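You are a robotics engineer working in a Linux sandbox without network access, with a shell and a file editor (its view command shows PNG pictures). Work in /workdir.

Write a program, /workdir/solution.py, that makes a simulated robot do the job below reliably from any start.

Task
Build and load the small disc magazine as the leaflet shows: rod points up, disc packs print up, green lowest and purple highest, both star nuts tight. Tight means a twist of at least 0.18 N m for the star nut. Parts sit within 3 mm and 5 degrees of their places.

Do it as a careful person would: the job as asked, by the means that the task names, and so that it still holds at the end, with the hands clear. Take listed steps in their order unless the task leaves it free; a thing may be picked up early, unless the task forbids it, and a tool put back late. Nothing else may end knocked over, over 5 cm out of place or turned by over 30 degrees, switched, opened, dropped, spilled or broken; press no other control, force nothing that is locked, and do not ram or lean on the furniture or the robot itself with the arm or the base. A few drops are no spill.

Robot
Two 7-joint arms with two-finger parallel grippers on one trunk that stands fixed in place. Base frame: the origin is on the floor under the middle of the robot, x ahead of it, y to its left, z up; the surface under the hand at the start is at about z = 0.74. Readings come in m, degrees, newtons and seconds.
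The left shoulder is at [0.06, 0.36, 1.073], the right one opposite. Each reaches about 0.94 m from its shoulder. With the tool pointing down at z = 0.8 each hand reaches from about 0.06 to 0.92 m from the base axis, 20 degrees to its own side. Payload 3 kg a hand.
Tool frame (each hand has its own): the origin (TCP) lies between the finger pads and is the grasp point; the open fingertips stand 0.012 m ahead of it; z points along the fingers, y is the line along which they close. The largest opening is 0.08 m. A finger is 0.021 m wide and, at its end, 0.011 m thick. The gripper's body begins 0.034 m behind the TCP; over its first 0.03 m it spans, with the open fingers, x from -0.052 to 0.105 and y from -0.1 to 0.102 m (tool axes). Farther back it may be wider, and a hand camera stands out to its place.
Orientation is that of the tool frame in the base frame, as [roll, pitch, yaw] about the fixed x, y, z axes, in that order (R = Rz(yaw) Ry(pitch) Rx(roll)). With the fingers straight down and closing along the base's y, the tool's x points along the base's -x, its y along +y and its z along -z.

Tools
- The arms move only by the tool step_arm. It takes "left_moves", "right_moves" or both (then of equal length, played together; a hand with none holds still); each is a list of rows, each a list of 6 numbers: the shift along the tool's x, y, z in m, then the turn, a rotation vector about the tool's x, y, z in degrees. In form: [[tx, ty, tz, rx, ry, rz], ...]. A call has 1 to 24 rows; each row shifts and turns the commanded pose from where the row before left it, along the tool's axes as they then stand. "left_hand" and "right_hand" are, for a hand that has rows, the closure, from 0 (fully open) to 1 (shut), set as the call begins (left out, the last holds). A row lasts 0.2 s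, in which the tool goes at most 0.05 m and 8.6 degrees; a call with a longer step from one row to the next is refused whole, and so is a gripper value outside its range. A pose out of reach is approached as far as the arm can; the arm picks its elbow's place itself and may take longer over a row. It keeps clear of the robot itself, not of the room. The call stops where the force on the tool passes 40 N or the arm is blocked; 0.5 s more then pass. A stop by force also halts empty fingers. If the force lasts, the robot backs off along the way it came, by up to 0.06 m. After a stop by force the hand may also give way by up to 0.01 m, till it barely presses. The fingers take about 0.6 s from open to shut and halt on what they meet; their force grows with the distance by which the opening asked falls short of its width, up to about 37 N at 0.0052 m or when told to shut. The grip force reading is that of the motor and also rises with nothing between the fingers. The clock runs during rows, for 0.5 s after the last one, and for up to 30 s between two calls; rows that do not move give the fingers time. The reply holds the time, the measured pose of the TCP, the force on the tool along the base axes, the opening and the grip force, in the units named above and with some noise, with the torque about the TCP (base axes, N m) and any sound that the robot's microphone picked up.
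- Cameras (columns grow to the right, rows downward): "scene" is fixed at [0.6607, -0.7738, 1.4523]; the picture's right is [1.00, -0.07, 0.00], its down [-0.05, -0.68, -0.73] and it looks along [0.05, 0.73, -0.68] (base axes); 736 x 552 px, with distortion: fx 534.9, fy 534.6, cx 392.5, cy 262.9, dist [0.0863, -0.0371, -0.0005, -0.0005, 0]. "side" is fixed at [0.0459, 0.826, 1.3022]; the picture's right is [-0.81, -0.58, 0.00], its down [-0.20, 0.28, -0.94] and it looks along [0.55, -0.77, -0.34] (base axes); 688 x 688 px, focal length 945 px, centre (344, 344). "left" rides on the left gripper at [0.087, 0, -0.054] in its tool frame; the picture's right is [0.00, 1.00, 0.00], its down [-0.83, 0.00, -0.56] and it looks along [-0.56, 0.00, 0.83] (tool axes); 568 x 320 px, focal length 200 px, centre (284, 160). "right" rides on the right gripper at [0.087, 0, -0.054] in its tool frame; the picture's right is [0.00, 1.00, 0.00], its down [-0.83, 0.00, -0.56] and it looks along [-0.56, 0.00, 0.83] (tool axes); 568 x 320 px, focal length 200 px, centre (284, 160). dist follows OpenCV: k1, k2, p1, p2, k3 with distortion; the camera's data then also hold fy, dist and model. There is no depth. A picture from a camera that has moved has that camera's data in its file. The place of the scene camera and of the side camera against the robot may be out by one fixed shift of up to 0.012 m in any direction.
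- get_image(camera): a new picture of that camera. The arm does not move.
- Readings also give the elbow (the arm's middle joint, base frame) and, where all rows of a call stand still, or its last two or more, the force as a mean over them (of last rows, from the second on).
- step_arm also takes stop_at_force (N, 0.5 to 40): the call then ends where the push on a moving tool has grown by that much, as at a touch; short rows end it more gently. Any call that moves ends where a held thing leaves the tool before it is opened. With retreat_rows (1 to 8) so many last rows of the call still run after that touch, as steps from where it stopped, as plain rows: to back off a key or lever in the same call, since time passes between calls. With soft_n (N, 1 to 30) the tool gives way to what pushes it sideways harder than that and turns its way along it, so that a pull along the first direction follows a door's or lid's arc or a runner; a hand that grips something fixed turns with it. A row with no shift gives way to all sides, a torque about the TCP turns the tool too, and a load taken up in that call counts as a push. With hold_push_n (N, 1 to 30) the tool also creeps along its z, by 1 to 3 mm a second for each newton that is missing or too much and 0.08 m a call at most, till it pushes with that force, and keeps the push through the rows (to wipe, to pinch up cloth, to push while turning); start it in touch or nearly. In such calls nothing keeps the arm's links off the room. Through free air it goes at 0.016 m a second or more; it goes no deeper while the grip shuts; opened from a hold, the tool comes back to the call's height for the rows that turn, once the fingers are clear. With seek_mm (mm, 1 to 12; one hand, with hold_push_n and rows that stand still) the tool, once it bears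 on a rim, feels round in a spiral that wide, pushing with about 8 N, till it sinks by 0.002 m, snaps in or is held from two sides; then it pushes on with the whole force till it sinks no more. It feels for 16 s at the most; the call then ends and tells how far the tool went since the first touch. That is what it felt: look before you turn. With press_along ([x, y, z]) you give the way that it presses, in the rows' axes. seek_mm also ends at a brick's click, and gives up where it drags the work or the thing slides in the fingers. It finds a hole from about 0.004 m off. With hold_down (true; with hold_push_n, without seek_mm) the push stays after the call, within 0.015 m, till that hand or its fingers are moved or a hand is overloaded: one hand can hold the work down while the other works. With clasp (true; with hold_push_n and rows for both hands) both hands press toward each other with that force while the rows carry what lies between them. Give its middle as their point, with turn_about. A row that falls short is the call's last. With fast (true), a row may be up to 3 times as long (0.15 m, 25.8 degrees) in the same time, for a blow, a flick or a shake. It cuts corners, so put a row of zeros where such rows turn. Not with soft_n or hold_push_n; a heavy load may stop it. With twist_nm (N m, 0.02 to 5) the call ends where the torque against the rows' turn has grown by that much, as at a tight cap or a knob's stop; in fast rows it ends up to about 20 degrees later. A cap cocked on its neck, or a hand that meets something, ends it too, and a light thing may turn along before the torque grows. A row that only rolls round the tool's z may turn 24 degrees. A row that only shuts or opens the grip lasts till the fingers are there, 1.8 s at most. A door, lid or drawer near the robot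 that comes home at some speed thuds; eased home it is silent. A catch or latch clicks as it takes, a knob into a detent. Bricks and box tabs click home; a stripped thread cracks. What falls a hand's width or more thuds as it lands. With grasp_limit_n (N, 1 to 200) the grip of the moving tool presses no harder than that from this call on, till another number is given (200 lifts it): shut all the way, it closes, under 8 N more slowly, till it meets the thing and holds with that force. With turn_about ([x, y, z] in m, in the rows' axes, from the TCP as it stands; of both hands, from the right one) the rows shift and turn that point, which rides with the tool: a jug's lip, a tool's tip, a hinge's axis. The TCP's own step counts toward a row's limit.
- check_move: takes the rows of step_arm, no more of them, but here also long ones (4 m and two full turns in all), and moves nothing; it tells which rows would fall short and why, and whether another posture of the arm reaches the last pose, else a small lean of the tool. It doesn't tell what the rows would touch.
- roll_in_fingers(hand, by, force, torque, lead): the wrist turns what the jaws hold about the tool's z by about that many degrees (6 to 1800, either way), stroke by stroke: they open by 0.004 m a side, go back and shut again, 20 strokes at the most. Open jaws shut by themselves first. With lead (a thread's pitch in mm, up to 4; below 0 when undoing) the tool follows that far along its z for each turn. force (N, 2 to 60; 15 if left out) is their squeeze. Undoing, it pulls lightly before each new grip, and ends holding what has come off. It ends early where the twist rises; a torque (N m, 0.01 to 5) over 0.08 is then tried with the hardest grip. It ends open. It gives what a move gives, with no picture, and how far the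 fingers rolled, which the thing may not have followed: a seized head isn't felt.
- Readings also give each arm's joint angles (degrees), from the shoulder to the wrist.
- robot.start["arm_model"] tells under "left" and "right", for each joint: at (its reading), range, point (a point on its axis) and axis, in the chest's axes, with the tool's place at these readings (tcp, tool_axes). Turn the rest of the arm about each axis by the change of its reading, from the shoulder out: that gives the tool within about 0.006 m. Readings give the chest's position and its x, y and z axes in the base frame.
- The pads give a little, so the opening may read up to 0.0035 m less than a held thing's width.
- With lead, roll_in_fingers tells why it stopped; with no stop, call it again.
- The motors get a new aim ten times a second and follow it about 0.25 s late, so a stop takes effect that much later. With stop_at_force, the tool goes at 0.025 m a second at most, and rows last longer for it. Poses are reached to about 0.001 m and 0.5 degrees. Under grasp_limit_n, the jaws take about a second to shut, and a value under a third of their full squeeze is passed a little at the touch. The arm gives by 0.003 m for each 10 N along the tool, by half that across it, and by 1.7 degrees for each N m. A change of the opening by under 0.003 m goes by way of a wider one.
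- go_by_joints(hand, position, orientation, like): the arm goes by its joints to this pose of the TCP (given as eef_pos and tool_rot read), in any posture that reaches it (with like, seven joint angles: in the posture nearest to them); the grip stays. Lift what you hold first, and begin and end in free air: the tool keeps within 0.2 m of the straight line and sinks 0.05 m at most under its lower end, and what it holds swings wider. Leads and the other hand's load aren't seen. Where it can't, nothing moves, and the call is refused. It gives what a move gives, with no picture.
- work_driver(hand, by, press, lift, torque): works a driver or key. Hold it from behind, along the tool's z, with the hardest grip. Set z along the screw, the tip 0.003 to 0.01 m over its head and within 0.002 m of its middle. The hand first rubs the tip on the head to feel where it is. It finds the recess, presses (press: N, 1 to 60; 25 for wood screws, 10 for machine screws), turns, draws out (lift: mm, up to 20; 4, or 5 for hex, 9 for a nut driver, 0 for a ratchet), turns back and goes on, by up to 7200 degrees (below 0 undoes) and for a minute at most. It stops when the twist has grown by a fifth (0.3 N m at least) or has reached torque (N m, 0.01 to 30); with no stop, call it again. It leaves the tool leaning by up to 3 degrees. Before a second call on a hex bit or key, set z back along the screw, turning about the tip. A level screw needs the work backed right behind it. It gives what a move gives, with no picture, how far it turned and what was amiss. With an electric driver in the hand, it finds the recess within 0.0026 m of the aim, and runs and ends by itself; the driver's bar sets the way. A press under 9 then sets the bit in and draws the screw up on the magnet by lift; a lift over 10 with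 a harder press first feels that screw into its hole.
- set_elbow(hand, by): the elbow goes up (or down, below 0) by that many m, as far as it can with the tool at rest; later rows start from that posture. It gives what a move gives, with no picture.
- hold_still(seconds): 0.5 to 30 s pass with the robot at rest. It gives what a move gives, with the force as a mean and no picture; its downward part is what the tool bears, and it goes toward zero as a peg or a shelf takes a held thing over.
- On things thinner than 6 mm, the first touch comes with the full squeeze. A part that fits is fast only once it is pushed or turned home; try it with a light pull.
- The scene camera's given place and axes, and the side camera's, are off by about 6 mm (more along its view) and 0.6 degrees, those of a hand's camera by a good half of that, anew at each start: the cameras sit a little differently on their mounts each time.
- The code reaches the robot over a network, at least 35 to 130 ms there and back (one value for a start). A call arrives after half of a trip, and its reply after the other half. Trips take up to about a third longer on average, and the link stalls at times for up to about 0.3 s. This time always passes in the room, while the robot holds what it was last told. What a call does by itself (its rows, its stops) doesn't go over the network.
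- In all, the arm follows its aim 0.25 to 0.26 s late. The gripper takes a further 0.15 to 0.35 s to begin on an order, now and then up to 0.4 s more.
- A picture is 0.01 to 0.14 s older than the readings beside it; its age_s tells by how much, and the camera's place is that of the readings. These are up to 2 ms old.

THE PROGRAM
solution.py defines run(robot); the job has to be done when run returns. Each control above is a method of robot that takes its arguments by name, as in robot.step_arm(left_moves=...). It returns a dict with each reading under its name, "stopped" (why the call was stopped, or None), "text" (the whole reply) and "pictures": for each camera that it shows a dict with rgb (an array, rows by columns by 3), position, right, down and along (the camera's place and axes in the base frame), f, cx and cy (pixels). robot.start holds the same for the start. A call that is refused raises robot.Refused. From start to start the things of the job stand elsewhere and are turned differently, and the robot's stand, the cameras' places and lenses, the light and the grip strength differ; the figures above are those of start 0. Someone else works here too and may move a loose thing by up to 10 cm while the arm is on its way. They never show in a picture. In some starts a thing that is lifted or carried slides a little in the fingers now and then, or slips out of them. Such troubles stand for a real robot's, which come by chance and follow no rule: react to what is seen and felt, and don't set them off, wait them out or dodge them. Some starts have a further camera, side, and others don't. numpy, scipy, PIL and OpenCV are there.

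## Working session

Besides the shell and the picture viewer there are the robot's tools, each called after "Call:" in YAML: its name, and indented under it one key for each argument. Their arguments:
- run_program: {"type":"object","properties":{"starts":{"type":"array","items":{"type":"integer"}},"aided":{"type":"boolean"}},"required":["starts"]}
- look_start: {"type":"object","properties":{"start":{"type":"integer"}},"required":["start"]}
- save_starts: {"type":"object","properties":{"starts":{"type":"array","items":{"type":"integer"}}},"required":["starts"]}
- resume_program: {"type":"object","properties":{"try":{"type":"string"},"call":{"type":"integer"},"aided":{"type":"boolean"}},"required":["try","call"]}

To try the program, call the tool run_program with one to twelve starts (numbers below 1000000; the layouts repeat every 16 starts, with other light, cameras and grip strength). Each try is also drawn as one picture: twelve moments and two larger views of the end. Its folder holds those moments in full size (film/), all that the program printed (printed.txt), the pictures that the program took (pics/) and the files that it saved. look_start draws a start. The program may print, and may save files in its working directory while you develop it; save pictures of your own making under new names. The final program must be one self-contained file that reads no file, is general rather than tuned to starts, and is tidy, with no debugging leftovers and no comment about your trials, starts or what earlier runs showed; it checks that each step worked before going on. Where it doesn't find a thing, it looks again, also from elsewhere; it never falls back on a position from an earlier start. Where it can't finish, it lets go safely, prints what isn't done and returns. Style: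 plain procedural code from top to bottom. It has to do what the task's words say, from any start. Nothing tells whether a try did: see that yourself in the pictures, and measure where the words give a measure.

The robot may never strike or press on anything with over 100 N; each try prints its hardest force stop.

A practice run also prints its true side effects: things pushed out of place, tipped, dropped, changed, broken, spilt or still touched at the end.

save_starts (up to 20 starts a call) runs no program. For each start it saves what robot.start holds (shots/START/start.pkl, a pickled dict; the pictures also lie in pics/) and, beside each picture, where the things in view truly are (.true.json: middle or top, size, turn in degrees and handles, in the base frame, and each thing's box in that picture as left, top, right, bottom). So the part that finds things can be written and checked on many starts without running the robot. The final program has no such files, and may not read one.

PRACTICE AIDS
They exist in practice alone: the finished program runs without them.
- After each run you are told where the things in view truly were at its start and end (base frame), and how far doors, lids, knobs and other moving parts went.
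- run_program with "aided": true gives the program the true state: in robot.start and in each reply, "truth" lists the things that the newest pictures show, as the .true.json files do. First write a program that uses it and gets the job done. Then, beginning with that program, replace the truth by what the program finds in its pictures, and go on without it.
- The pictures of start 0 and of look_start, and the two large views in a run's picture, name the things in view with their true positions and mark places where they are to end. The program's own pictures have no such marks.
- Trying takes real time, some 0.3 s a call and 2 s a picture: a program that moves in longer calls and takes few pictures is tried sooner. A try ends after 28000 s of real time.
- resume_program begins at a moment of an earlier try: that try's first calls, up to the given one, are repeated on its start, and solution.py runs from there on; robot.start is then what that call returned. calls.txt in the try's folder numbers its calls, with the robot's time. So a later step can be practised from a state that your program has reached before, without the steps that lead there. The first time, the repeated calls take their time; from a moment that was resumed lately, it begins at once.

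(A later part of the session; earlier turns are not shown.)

Call:
run_program:
  starts: [128,129,130,131,132,133,134,135,136,137,138,139]
  aided: true

```text
start 128: the program ran to its end; ended at 1591 s after 590 calls; force stops 2, the hardest at 40 N; side effects: loader rod2 on the floor; picture: runs/026_start128/film.png
truly, at the start (base frame, m): lift cylinder middle [0.653, 0.13, 0.764], turned 120.0 degrees; lift plate middle [0.643, 0.06, 0.747], turned -76.0 degrees; guide rod middle [0.795, 0.247, 0.801], turned -53.0 degrees; guide rod middle [0.822, 0.21, 0.801], turned -53.0 degrees; guide rod middle [0.85, 0.174, 0.801], turned -53.0 degrees; guide rod middle [0.878, 0.137, 0.801], turned -53.0 degrees; fine disc pack middle [0.66, -0.191, 0.747], turned -25.0 degrees; medium disc pack middle [0.787, -0.256, 0.747], turned -148.0 degrees; coarse disc pack middle [0.693, -0.297, 0.747], turned -18.0 degrees; ring plate middle [0.757, -0.409, 0.745], turned 160.0 degrees; star nut middle [0.747, -0.152, 0.749], turned -12.0 degrees; star nut middle [0.867, -0.063, 0.749], turned -118.0 degrees
truly, at the end (base frame, m): lift cylinder middle [0.73, -0.03, 0.772], turned 100.0 degrees; lift plate middle [0.73, -0.03, 0.792], turned -131.0 degrees; guide rod middle [0.748, -0.005, 0.801], turned -80.0 degrees; guide rod middle [0.748, -0.055, 0.801], turned 64.0 degrees; guide rod middle [0.628, -0.183, 0.005], turned 44.0 degrees; guide rod middle [0.712, -0.004, 0.801], turned 124.0 degrees; fine disc pack middle [0.66, -0.191, 0.747], turned -25.0 degrees; medium disc pack middle [0.787, -0.256, 0.747], turned -148.0 degrees; coarse disc pack middle [0.693, -0.297, 0.747], turned -18.0 degrees; ring plate middle [0.757, -0.409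, 0.745], turned 160.0 degrees; star nut middle [0.747, -0.152, 0.749], turned -12.0 degrees; star nut middle [0.867, -0.063, 0.749], turned -118.0 degrees; rod block middle [0.836, 0.192, 0.754], turned -53.0 degrees; leaflet middle [1.084, -0.096, 0.873], turned -85.0 degrees
The rod 4 slipped out of the fingers.
The rod 3 slipped out of the fingers.
The rod 2 slipped out of the fingers.
The rod 2 slipped out of the fingers.
LOST The rod 2 is not found.
The rod 1 slipped out of the fingers.
The right arm was stopped: stopped in row 8 (right hand): the force on the tool passed its limit at 40 N (the readings are from after the stop); the c
The right arm was stopped: stopped in row 20 (right hand): the force on the tool passed its limit at 40 N (the readings are from after the stop); the 
The rod 1 is not seen where it should be.

start 129: the program ran to its end; ended at 1536 s after 495 calls; force stops 0; side effects: none; picture: runs/026_start129/film.png
truly, at the start (base frame, m): lift cylinder middle [0.836, 0.159, 0.764], turned 126.0 degrees; lift plate middle [0.899, 0.305, 0.747], turned -134.0 degrees; guide rod middle [0.784, 0.485, 0.801], turned -88.0 degrees; guide rod middle [0.786, 0.439, 0.801], turned -88.0 degrees; guide rod middle [0.788, 0.393, 0.801], turned -88.0 degrees; guide rod middle [0.79, 0.347, 0.801], turned -88.0 degrees; fine disc pack middle [0.68, -0.105, 0.747], turned -168.0 degrees; medium disc pack middle [0.615, 0.209, 0.747], turned 50.0 degrees; coarse disc pack middle [0.665, 0.026, 0.747], turned -57.0 degrees; ring plate middle [0.819, -0.057, 0.745], turned 86.0 degrees; star nut middle [0.893, 0.152, 0.749], turned 23.0 degrees; star nut middle [0.661, 0.121, 0.749], turned 128.0 degrees; rod block middle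 [0.787, 0.416, 0.754], turned -88.0 degrees
truly, at the end (base frame, m): lift cylinder middle [0.73, 0.169, 0.772], turned 69.0 degrees; lift plate middle [0.73, 0.169, 0.792], turned 136.0 degrees; guide rod middle [0.879, 0.145, 0.745], turned 138.0 degrees; guide rod middle [0.677, 0.35, 0.745], turned -31.0 degrees; guide rod middle [0.538, 0.491, 0.745], turned -59.0 degrees; guide rod middle [0.755, 0.27, 0.761], turned 142.0 degrees; fine disc pack middle [0.68, -0.105, 0.747], turned -168.0 degrees; medium disc pack middle [0.615, 0.209, 0.747], turned 50.0 degrees; coarse disc pack middle [0.665, 0.026, 0.747], turned -57.0 degrees; ring plate middle [0.819, -0.057, 0.745], turned 86.0 degrees; star nut middle [0.903, 0.142, 0.749], turned 33.0 degrees; star nut middle [0.661, 0.121, 0.749], turned 128.0 degrees; rod block middle [0.787, 0.416, 0.754], turned -88.0 degrees; worn disc middle [0.72, -0.65, 0.754], turned -50.0 degrees; new disc middle [0.75, -0.84, 0.848], turned -90.0 degrees
The rod 2 slipped out of the fingers.
LOST The rod 2 is not found.
The rod 3 slipped out of the fingers.
LOST There is no way to take the rod.
The rod 1 slipped out of the fingers.
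LOST The rod 1 is not found.
The rod 4 slipped out of the fingers.
LOST The rod 4 is not found.

start 130: the program ran to its end; ended at 1231 s after 508 calls; force stops 0; side effects: none; picture: runs/026_start130/film.png
truly, at the start (base frame, m): lift cylinder middle [0.564, 0.291, 0.764], turned 27.0 degrees; lift plate middle [0.689, 0.35, 0.747], turned 100.0 degrees; guide rod middle [0.797, 0.382, 0.801], turned -84.0 degrees; guide rod middle [0.802, 0.336, 0.801], turned -84.0 degrees; guide rod middle [0.806, 0.29, 0.801], turned -84.0 degrees; guide rod middle [0.811, 0.244, 0.801], turned -84.0 degrees; fine disc pack middle [0.667, -0.045, 0.747], turned -142.0 degrees; medium disc pack middle [0.644, 0.115, 0.747], turned -62.0 degrees; coarse disc pack middle [0.861, -0.24, 0.747], turned -141.0 degrees; ring plate middle [0.657, -0.346, 0.745], turned -109.0 degrees; star nut middle [0.716, 0.248, 0.749], turned 51.0 degrees; star nut middle [0.603, 0.044, 0.749], turned 131.0 degrees; rod block middle [0.804, 0.313, 0.754], turned -84.0 degrees
truly, at the end (base frame, m): lift cylinder middle [0.73, 0.07, 0.772], turned 13.0 degrees; lift plate middle [0.73, 0.069, 0.792], turned 82.0 degrees; guide rod middle [0.617, 0.524, 0.793], turned -62.0 degrees; guide rod middle [0.66, 0.451, 0.793], turned -70.0 degrees; guide rod middle [0.748, 0.095, 0.801], turned -88.0 degrees; guide rod middle [0.847, 0.147, 0.745], turned -104.0 degrees; fine disc pack middle [0.78, -0.314, 0.747], turned -162.0 degrees; medium disc pack middle [0.759, 0.559, 0.747], turned -80.0 degrees; coarse disc pack middle [0.602, -0.284, 0.747], turned -126.0 degrees; ring plate middle [0.69, -0.434, 0.745], turned -110.0 degrees; star nut middle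 [0.614, -0.167, 0.749], turned -9.0 degrees; star nut middle [0.689, -0.106, 0.749], turned 125.0 degrees; leaflet middle [1.019, 0.113, 0.873], turned -81.0 degrees; rod block middle [0.804, 0.313, 0.754], turned -84.0 degrees
The rod 1 slipped out of the fingers.
The rod 4 slipped out of the fingers.
The rod 3 slipped out of the fingers.
The rod 2 slipped out of the fingers.
The left arm was stopped: stopped in row 3 (left hand): the held thing left the tool; the commanded pose is now the measured one
The ring is not seen where it should be.
The red slipped out of the fingers.
LOST Too many tries went wrong.
LOST There is no way to take the rod.
LOST There is no way to take the rod.

start 131: the program ran to its end; ended at 1128 s after 492 calls; force stops 1, the hardest at 40 N; side effects: loader rod3 on the floor; picture: runs/026_start131/film.png
truly, at the start (base frame, m): lift cylinder middle [0.666, 0.202, 0.764], turned -70.0 degrees; lift plate middle [0.615, -0.083, 0.747], turned 40.0 degrees; guide rod middle [0.78, 0.278, 0.801], turned -64.0 degrees; guide rod middle [0.8, 0.236, 0.801], turned -64.0 degrees; guide rod middle [0.82, 0.195, 0.801], turned -64.0 degrees; guide rod middle [0.84, 0.154, 0.801], turned -64.0 degrees; fine disc pack middle [0.628, -0.198, 0.747], turned -172.0 degrees; medium disc pack middle [0.735, -0.328, 0.747], turned -122.0 degrees; coarse disc pack middle [0.849, -0.463, 0.747], turned 134.0 degrees; ring plate middle [0.864, -0.126, 0.745], turned -2.0 degrees; star nut middle [0.772, -0.235, 0.749], turned 44.0 degrees; star nut middle [0.59, -0.396, 0.749], turned -123.0 degrees; rod block middle [0.81, 0.216, 0.754], turned -64.0 degrees
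truly, at the end (base frame, m): lift cylinder middle [0.73, -0.03, 0.772], turned -75.0 degrees; lift plate middle [0.731, -0.03, 0.792], turned -16.0 degrees; guide rod middle [0.748, -0.055, 0.801], turned 37.0 degrees; guide rod middle [0.748, -0.005, 0.801], turned 73.0 degrees; guide rod middle [0.712, -0.004, 0.801], turned 146.0 degrees; guide rod middle [0.319, -0.53, 0.005], turned -9.0 degrees; fine disc pack middle [0.628, -0.198, 0.747], turned -172.0 degrees; medium disc pack middle [0.735, -0.328, 0.747], turned -122.0 degrees; coarse disc pack middle [0.849, -0.463, 0.747], turned 134.0 degrees; ring plate middle [0.864, -0.126, 0.745], turned -2.0 degrees; star nut middle [0.772, -0.235, 0.749], turned 44.0 degrees; star nut middle [0.59, -0.396, 0.749], turned -123.0 degrees; rod block middle [0.81, 0.216, 0.754], turned -64.0 degrees
The rod 3 slipped out of the fingers.
The rod 4 slipped out of the fingers.
The rod 2 slipped out of the fingers.
The left arm was stopped: stopped in row 5 (left hand): the force on the tool passed its limit at 40 N (the readings are from after the stop); the com
The rod 1 slipped out of the fingers.
LOST The rod 1 is not found.

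start 132: the program ran to its end; ended at 1438 s after 605 calls; force stops 0; side effects: none; picture: runs/026_start132/film.png
truly, at the start (base frame, m): lift cylinder middle [0.599, -0.017, 0.764], turned 139.0 degrees; lift plate middle [0.805, 0.005, 0.747], turned 128.0 degrees; guide rod middle [0.702, 0.355, 0.801], turned -82.0 degrees; guide rod middle [0.709, 0.309, 0.801], turned -82.0 degrees; guide rod middle [0.716, 0.264, 0.801], turned -82.0 degrees; guide rod middle [0.722, 0.218, 0.801], turned -82.0 degrees; fine disc pack middle [0.648, -0.104, 0.747], turned 100.0 degrees; medium disc pack middle [0.654, 0.125, 0.747], turned 71.0 degrees; coarse disc pack middle [0.627, -0.232, 0.747], turned -11.0 degrees; ring plate middle [0.806, -0.177, 0.745], turned 101.0 degrees; star nut middle [0.9, 0.094, 0.749], turned 54.0 degrees; star nut middle [0.797, 0.079, 0.749], turned -143.0 degrees; rod block middle [0.712, 0.286, 0.754], turned -82.0 degrees
truly, at the end (base frame, m): lift cylinder middle [0.73, 0.07, 0.772], turned 112.0 degrees; lift plate middle [0.73, 0.07, 0.792], turned -160.0 degrees; guide rod middle [0.748, 0.044, 0.801], turned -44.0 degrees; guide rod middle [0.712, 0.044, 0.801], turned -79.0 degrees; guide rod middle [0.712, 0.095, 0.801], turned 165.0 degrees; guide rod middle [0.748, 0.095, 0.801], turned -54.0 degrees; fine disc pack middle [0.722, -0.285, 0.747], turned 80.0 degrees; medium disc pack middle [0.654, 0.125, 0.747], turned 71.0 degrees; coarse disc pack middle [0.627, -0.232, 0.747], turned -11.0 degrees; ring plate middle [0.806, -0.177, 0.745], turned 101.0 degrees; star nut middle [0.9, 0.094, 0.749], turned 54.0 degrees; star nut middle [0.797, 0.079, 0.749], turned -143.0 degrees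; rod block middle [0.712, 0.286, 0.754], turned -82.0 degrees; leaflet middle [1.077, 0.03, 0.873], turned -98.0 degrees
The cylinder is not seen where it should be.
The rod 1 slipped out of the fingers.
The rod 1 is not seen where it should be.
The rod 1 is not seen where it should be.
The rod 1 slipped out of the fingers.
The rod 4 slipped out of the fingers.
The rod 2 slipped out of the fingers.
The rod 3 slipped out of the fingers.

start 133: the program ran to its end; ended at 1514 s after 559 calls; force stops 0; side effects: none; picture: runs/026_start133/film.png
truly, at the start (base frame, m): lift cylinder middle [0.569, 0.0, 0.764], turned -112.0 degrees; lift plate middle [0.676, 0.235, 0.747], turned 7.0 degrees; guide rod middle [0.885, 0.366, 0.801], turned -120.0 degrees; guide rod middle [0.863, 0.326, 0.801], turned -120.0 degrees; guide rod middle [0.84, 0.287, 0.801], turned -120.0 degrees; guide rod middle [0.817, 0.247, 0.801], turned -120.0 degrees; fine disc pack middle [0.592, -0.268, 0.747], turned 141.0 degrees; medium disc pack middle [0.562, 0.188, 0.747], turned 134.0 degrees; coarse disc pack middle [0.823, -0.063, 0.747], turned 98.0 degrees; ring plate middle [0.652, -0.033, 0.745], turned 103.0 degrees; star nut middle [0.618, 0.111, 0.749], turned -114.0 degrees; star nut middle [0.795, -0.158, 0.749], turned -108.0 degrees
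truly, at the end (base frame, m): lift cylinder middle [0.73, 0.07, 0.772], turned -148.0 degrees; lift plate middle [0.73, 0.07, 0.792], turned -64.0 degrees; guide rod middle [0.712, 0.095, 0.801], turned 148.0 degrees; guide rod middle [0.748, 0.043, 0.801], turned -6.0 degrees; guide rod middle [0.679, 0.064, 0.754], turned 168.0 degrees; guide rod middle [0.748, 0.095, 0.801], turned -128.0 degrees; fine disc pack middle [0.592, -0.268, 0.747], turned 141.0 degrees; medium disc pack middle [0.562, 0.188, 0.747], turned 134.0 degrees; coarse disc pack middle [0.823, -0.063, 0.747], turned 98.0 degrees; ring plate middle [0.652, -0.034, 0.745], turned 103.0 degrees; star nut middle [0.617, 0.112, 0.749], turned -114.0 degrees; star nut middle [0.795, -0.158, 0.749], turned -108.0 degrees; rod block middle [0.851, 0.306, 0.754], turned -120.0 degrees; leaflet middle [1.075, 0.147, 0.873], turned -81.0 degrees
The rod 1 slipped out of the fingers.
The rod 2 slipped out of the fingers.
LOST The rod 2 is not found.
The rod 3 slipped out of the fingers.
The rod 4 slipped out of the fingers.

start 134: the program ran to its end; ended at 1040 s after 480 calls; force stops 0; side effects: none; picture: runs/026_start134/film.png
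truly, at the start (base frame, m): lift cylinder middle [0.764, 0.231, 0.764], turned 173.0 degrees; lift plate middle [0.717, 0.138, 0.747], turned 137.0 degrees; guide rod middle [0.855, 0.226, 0.801], turned -97.0 degrees; guide rod middle [0.85, 0.18, 0.801], turned -97.0 degrees; guide rod middle [0.845, 0.135, 0.801], turned -97.0 degrees; guide rod middle [0.84, 0.089, 0.801], turned -97.0 degrees; fine disc pack middle [0.738, -0.33, 0.747], turned 120.0 degrees; medium disc pack middle [0.664, -0.306, 0.747], turned -90.0 degrees; coarse disc pack middle [0.722, -0.422, 0.747], turned 60.0 degrees; ring plate middle [0.654, -0.138, 0.745], turned -64.0 degrees; star nut middle [0.811, -0.142, 0.749], turned -73.0 degrees; star nut middle [0.752, -0.166, 0.749], turned 88.0 degrees
truly, at the end (base frame, m): lift cylinder middle [0.73, -0.03, 0.772], turned 157.0 degrees; lift plate middle [0.73, -0.03, 0.792], turned 88.0 degrees; guide rod middle [0.748, -0.005, 0.801], turned -118.0 degrees; guide rod middle [0.748, -0.056, 0.801], turned -42.0 degrees; guide rod middle [0.712, -0.005, 0.801], turned -49.0 degrees; guide rod middle [0.712, -0.056, 0.801], turned -33.0 degrees; fine disc pack middle [0.738, -0.33, 0.747], turned 120.0 degrees; medium disc pack middle [0.664, -0.306, 0.747], turned -90.0 degrees; coarse disc pack middle [0.722, -0.422, 0.747], turned 60.0 degrees; ring plate middle [0.653, -0.139, 0.745], turned -64.0 degrees; star nut middle [0.811, -0.142, 0.749], turned -73.0 degrees; star nut middle [0.752, -0.166, 0.749], turned 88.0 degrees; rod block middle [0.847, 0.157, 0.754], turned -97.0 degrees; leaflet middle [1.028, -0.045, 0.873], turned -91.0 degrees
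The cylinder slipped out of the fingers.
The left arm was stopped: stopped in row 2 (left hand): the held thing left the tool; the commanded pose is now the measured one
The cylinder slipped out of the fingers.
The left arm was stopped: stopped in row 2 (left hand): the held thing left the tool; the commanded pose is now the measured one
The rod 4 slipped out of the fingers.
The rod 3 slipped out of the fingers.
The rod 2 slipped out of the fingers.
The rod 1 slipped out of the fingers.

start 135: the program ran to its end; ended at 1671 s after 631 calls; force stops 0; side effects: none; picture: runs/026_start135/film.png
truly, at the start (base frame, m): lift cylinder middle [0.798, -0.074, 0.764], turned -152.0 degrees; lift plate middle [0.718, 0.069, 0.747], turned -56.0 degrees; guide rod middle [0.84, 0.168, 0.801], turned -97.0 degrees; guide rod middle [0.834, 0.123, 0.801], turned -97.0 degrees; guide rod middle [0.828, 0.077, 0.801], turned -97.0 degrees; guide rod middle [0.822, 0.031, 0.801], turned -97.0 degrees; fine disc pack middle [0.634, -0.084, 0.747], turned 1.0 degrees; medium disc pack middle [0.839, -0.342, 0.747], turned -14.0 degrees; coarse disc pack middle [0.612, -0.314, 0.747], turned 24.0 degrees; ring plate middle [0.671, -0.539, 0.745], turned 139.0 degrees; star nut middle [0.693, -0.346, 0.749], turned 53.0 degrees; star nut middle [0.791, -0.415, 0.749], turned 50.0 degrees
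truly, at the end (base frame, m): 
The rod 3 slipped out of the fingers.
The rod 1 slipped out of the fingers.
The rod 4 slipped out of the fingers.
LOST The rod 4 is not found.
The rod 2 slipped out of the fingers.

start 136: the program ran to its end; ended at 1955 s after 721 calls; force stops 0; side effects: none; picture: runs/026_start136/film.png
truly, at the start (base frame, m): lift cylinder middle [0.641, 0.148, 0.764], turned -149.0 degrees; lift plate middle [0.594, 0.23, 0.747], turned 129.0 degrees; guide rod middle [0.809, 0.265, 0.801], turned -59.0 degrees; guide rod middle [0.832, 0.225, 0.801], turned -59.0 degrees; guide rod middle [0.856, 0.186, 0.801], turned -59.0 degrees; guide rod middle [0.879, 0.146, 0.801], turned -59.0 degrees; fine disc pack middle [0.655, -0.039, 0.747], turned 138.0 degrees; medium disc pack middle [0.697, -0.311, 0.747], turned -30.0 degrees; coarse disc pack middle [0.887, -0.413, 0.747], turned 2.0 degrees; ring plate middle [0.83, -0.155, 0.745], turned 30.0 degrees; star nut middle [0.685, -0.136, 0.749], turned 36.0 degrees; star nut middle [0.852, 0.064, 0.749], turned -137.0 degrees
truly, at the end (base frame, m): lift cylinder middle [0.73, -0.03, 0.772], turned -167.0 degrees; lift plate middle [0.73, -0.03, 0.792], turned 78.0 degrees; guide rod middle [0.859, 0.048, 0.745], turned -133.0 degrees; guide rod middle [0.748, -0.004, 0.801], turned -74.0 degrees; guide rod middle [0.748, -0.055, 0.801], turned -128.0 degrees; guide rod middle [0.712, -0.004, 0.801], turned -78.0 degrees; fine disc pack middle [0.655, -0.039, 0.747], turned 138.0 degrees; medium disc pack middle [0.692, -0.327, 0.747], turned -31.0 degrees; coarse disc pack middle [0.887, -0.413, 0.747], turned 2.0 degrees; ring plate middle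 [0.615, -0.21, 0.745], turned 60.0 degrees; star nut middle [0.685, -0.136, 0.749], turned 36.0 degrees; star nut middle [0.86, 0.073, 0.749], turned -144.0 degrees; rod block middle [0.844, 0.206, 0.754], turned -59.0 degrees; leaflet middle [1.034, -0.154, 0.873], turned -86.0 degrees
The rod 4 slipped out of the fingers.
LOST The rod 4 is not found.
The rod 3 slipped out of the fingers.
The rod 2 slipped out of the fingers.
The rod 2 slipped out of the fingers.
The hands did not meet as planned.
The rod 2 slipped out of the fingers.
The rod 1 slipped out of the fingers.

start 137: the program ran to its end; ended at 1411 s after 590 calls; force stops 0; side effects: loader rod2 on the floor; picture: runs/026_start137/film.png
truly, at the start (base frame, m): lift cylinder middle [0.693, 0.234, 0.764], turned 72.0 degrees; lift plate middle [0.594, -0.036, 0.747], turned 134.0 degrees; guide rod middle [0.763, 0.144, 0.801], turned -108.0 degrees; guide rod middle [0.749, 0.1, 0.801], turned -108.0 degrees; guide rod middle [0.735, 0.056, 0.801], turned -108.0 degrees; guide rod middle [0.721, 0.013, 0.801], turned -108.0 degrees; fine disc pack middle [0.675, -0.268, 0.747], turned -133.0 degrees; medium disc pack middle [0.801, -0.396, 0.747], turned -76.0 degrees; coarse disc pack middle [0.74, -0.529, 0.747], turned 22.0 degrees; ring plate middle [0.858, -0.166, 0.745], turned 118.0 degrees; star nut middle [0.892, -0.414, 0.749], turned 178.0 degrees; star nut middle [0.589, -0.543, 0.749], turned -34.0 degrees; rod block middle [0.742, 0.078, 0.754], turned -108.0 degrees
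truly, at the end (base frame, m): lift cylinder middle [0.73, -0.13, 0.772], turned -69.0 degrees; lift plate middle [0.73, -0.129, 0.792], turned -162.0 degrees; guide rod middle [0.748, -0.155, 0.801], turned -139.0 degrees; guide rod middle [0.748, -0.104, 0.801], turned 38.0 degrees; guide rod middle [0.371, -0.339, 0.005], turned 113.0 degrees; guide rod middle [0.611, -0.217, 0.745], turned -31.0 degrees; fine disc pack middle [0.675, -0.268, 0.747], turned -133.0 degrees; medium disc pack middle [0.801, -0.396, 0.747], turned -76.0 degrees; coarse disc pack middle [0.74, -0.529, 0.747], turned 22.0 degrees; ring plate middle [0.858, -0.166, 0.745], turned 118.0 degrees; star nut middle [0.892, -0.414, 0.749], turned 178.0 degrees; star nut middle [0.589, -0.543, 0.749], turned -34.0 degrees; rod block middle [0.742, 0.078, 0.754], turned -108.0 degrees; leaflet middle [1.097, -0.125, 0.873], turned -90.0 degrees
The cylinder slipped out of the fingers.
The right arm was stopped: stopped in row 2 (right hand): the held thing left the tool; the commanded pose is now the measured one
The plate slipped out of the fingers.
The rod 1 slipped out of the fingers.
LOST There is no way to take the rod.
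The rod 2 slipped out of the fingers.
LOST There is no way to take the rod.
The rod 3 slipped out of the fingers.
The rod 3 slipped out of the fingers.
The rod 4 slipped out of the fingers.

start 138: the program ran to its end; ended at 1418 s after 555 calls; force stops 0; side effects: none; picture: runs/026_start138/film.png
truly, at the start (base frame, m): lift cylinder middle [0.865, 0.229, 0.764], turned -98.0 degrees; lift plate middle [0.663, 0.319, 0.747], turned 59.0 degrees; guide rod middle [0.799, 0.311, 0.801], turned -91.0 degrees; guide rod middle [0.799, 0.265, 0.801], turned -91.0 degrees; guide rod middle [0.798, 0.219, 0.801], turned -91.0 degrees; guide rod middle [0.797, 0.173, 0.801], turned -91.0 degrees; fine disc pack middle [0.773, -0.236, 0.747], turned -36.0 degrees; medium disc pack middle [0.603, 0.1, 0.747], turned 126.0 degrees; coarse disc pack middle [0.598, -0.433, 0.747], turned 131.0 degrees; ring plate middle [0.662, -0.137, 0.745], turned 97.0 degrees; star nut middle [0.633, -0.025, 0.749], turned -115.0 degrees; star nut middle [0.848, -0.241, 0.749], turned -56.0 degrees; rod block middle [0.798, 0.242, 0.754], turned -91.0 degrees
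truly, at the end (base frame, m): lift cylinder middle [0.73, 0.02, 0.772], turned 28.0 degrees; lift plate middle [0.73, 0.019, 0.792], turned 45.0 degrees; guide rod middle [0.748, -0.006, 0.801], turned -25.0 degrees; guide rod middle [0.84, 0.079, 0.745], turned -98.0 degrees; guide rod middle [0.978, 0.034, 0.745], turned 177.0 degrees; guide rod middle [0.748, 0.045, 0.801], turned -6.0 degrees; fine disc pack middle [0.773, -0.236, 0.747], turned -36.0 degrees; medium disc pack middle [0.595, 0.101, 0.747], turned 130.0 degrees; coarse disc pack middle [0.598, -0.433, 0.747], turned 131.0 degrees; ring plate middle [0.662, -0.137, 0.745], turned 97.0 degrees; star nut middle [0.633, -0.025, 0.749], turned -115.0 degrees; star nut middle [0.848, -0.241, 0.749], turned -56.0 degrees; rod block middle [0.798, 0.242, 0.754], turned -91.0 degrees; leaflet middle [1.079, -0.008, 0.873], turned -95.0 degrees
The plate slipped out of the fingers.
The rod 2 slipped out of the fingers.
LOST The rod 2 is not found.
The rod 3 slipped out of the fingers.
LOST There is no way to take the rod.
The rod 1 slipped out of the fingers.
The rod 4 slipped out of the fingers.

start 139: the program ran to its end; ended at 568 s after 255 calls; force stops 0; side effects: none; picture: runs/026_start139/film.png
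truly, at the start (base frame, m): lift cylinder middle [0.638, 0.148, 0.764], turned 107.0 degrees; lift plate middle [0.599, 0.285, 0.747], turned -155.0 degrees; guide rod middle [0.827, 0.272, 0.801], turned -120.0 degrees; guide rod middle [0.804, 0.232, 0.801], turned -120.0 degrees; guide rod middle [0.781, 0.192, 0.801], turned -120.0 degrees; guide rod middle [0.758, 0.152, 0.801], turned -120.0 degrees; fine disc pack middle [0.862, -0.334, 0.747], turned -34.0 degrees; medium disc pack middle [0.753, -0.118, 0.747], turned 8.0 degrees; coarse disc pack middle [0.598, -0.009, 0.747], turned -39.0 degrees; ring plate middle [0.886, -0.111, 0.745], turned 61.0 degrees; star nut middle [0.807, 0.06, 0.749], turned -164.0 degrees; star nut middle [0.88, 0.062, 0.749], turned -149.0 degrees; rod block middle [0.793, 0.212, 0.754], turned -120.0 degrees
truly, at the end (base frame, m): lift cylinder middle [0.73, 0.019, 0.772], turned 92.0 degrees; lift plate middle [0.73, 0.019, 0.792], turned 144.0 degrees; guide rod middle [0.614, -0.15, 0.793], turned -163.0 degrees; guide rod middle [0.861, 0.064, 0.745], turned 176.0 degrees; guide rod middle [0.674, 0.33, 0.793], turned -110.0 degrees; guide rod middle [0.798, 0.432, 0.793], turned -90.0 degrees; fine disc pack middle [0.862, -0.334, 0.747], turned -34.0 degrees; medium disc pack middle [0.753, -0.118, 0.747], turned 8.0 degrees; coarse disc pack middle [0.598, -0.009, 0.747], turned -39.0 degrees; ring plate middle [0.886, -0.111, 0.745], turned 61.0 degrees; star nut middle [0.88, 0.057, 0.749], turned 161.0 degrees; star nut middle [0.909, 0.061, 0.749], turned -138.0 degrees; rod block middle [0.793, 0.212, 0.754], turned -120.0 degrees
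The rod 3 slipped out of the fingers.
The rod 2 slipped out of the fingers.
The rod 4 slipped out of the fingers.
The rod 1 slipped out of the fingers.
LOST There is no way to take the rod.
LOST There is no way to take the rod.
LOST There is no way to take the rod.
LOST There is no way to take the rod.
```

```bash
cd /workdir; ls; ls runs | tail -30; cat modes.json; wc -l p?.py prog.py
```

```text
__pycache__
ba0.py
bg
bg1
bgrun.sh
c1.py
c2.py
c3.py
c4.py
c5.py
c6.py
c7.py
cases
cases.py
data.py
dev.py
dev_solution.py
devlib.py
ed.py
exp1.py
exp2.py
exp3.py
exp4.py
exp5.py
final.py
final.sh
geo.py
h1.py
h2.py
h3.py
handviz.py
harness.py
lost.py
mk.sh
mkheld.py
modes.json
motion.py
moved.py
old
ortho.py
p1.py
p2.py
p3.py
p4.py
p5.py
p6.py
pics
pp.py
prog.py
prog_v1.py
rp.py
runs
safe_v1.py
safe_v2.py
sheet.py
shots
showlog.py
sl.py
slides.py
slides2.py
solution.py
start0
t.py
t1.py
t10.py
t11.py
t12.py
t13.py
t14.py
t15.py
t16.py
t17.py
t18.py
t2.py
t3.py
t4.py
t5.py
t6.py
t7.py
t8.py
t9.py
tab.py
touches.py
v
viz.py
x.py
023_start91
023_start93
024_start108
024_start109
024_start110
024_start111
025_start112
025_start113
025_start114
025_start115
025_start116
025_start117
025_start118
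025_start119
025_start120
025_start121
025_start122
025_start123
026_start128
026_start129
026_start130
026_start131
026_start132
026_start133
026_start134
026_start135
026_start136
026_start137
026_start138
026_start139
{"default": {}, "128": {"exp": "exp5", "chance": 1, "kinds": ["rod"], "tilt": 15}, "129": {"exp": "exp5", "chance": 1, "kinds": ["rod"], "tilt": 0}, "130": {"exp": "exp5", "chance": 1, "kinds": ["rod"], "tilt": 15}, "131": {"exp": "exp5", "chance": 1, "kinds": ["rod"], "tilt": 0}, "132": {"exp": "exp5", "chance": 1, "kinds": ["rod"], "tilt": 15}, "133": {"exp": "exp5", "chance": 1, "kinds": ["rod"], "tilt": 0}, "134": {"exp": "exp5", "chance": 1, "kinds": ["rod"], "tilt": 15}, "135": {"exp": "exp5", "chance": 1, "kinds": ["rod"], "tilt": 0}, "136": {"exp": "exp5", "chance": 1, "kinds": ["rod"], "tilt": 15}, "137": {"exp": "exp5", "chance": 1, "kinds": ["rod"], "tilt": 0}, "138": {"exp": "exp5", "chance": 1, "kinds": ["rod"], "tilt": 15}, "139": {"exp": "exp5", "chance": 1, "kinds": ["rod"], "tilt": 0}}   330 p1.py
   189 p2.py
   256 p3.py
   330 p4.py
   297 p5.py
   286 p6.py
     7 pp.py
  1688 prog.py
  3383 total
```

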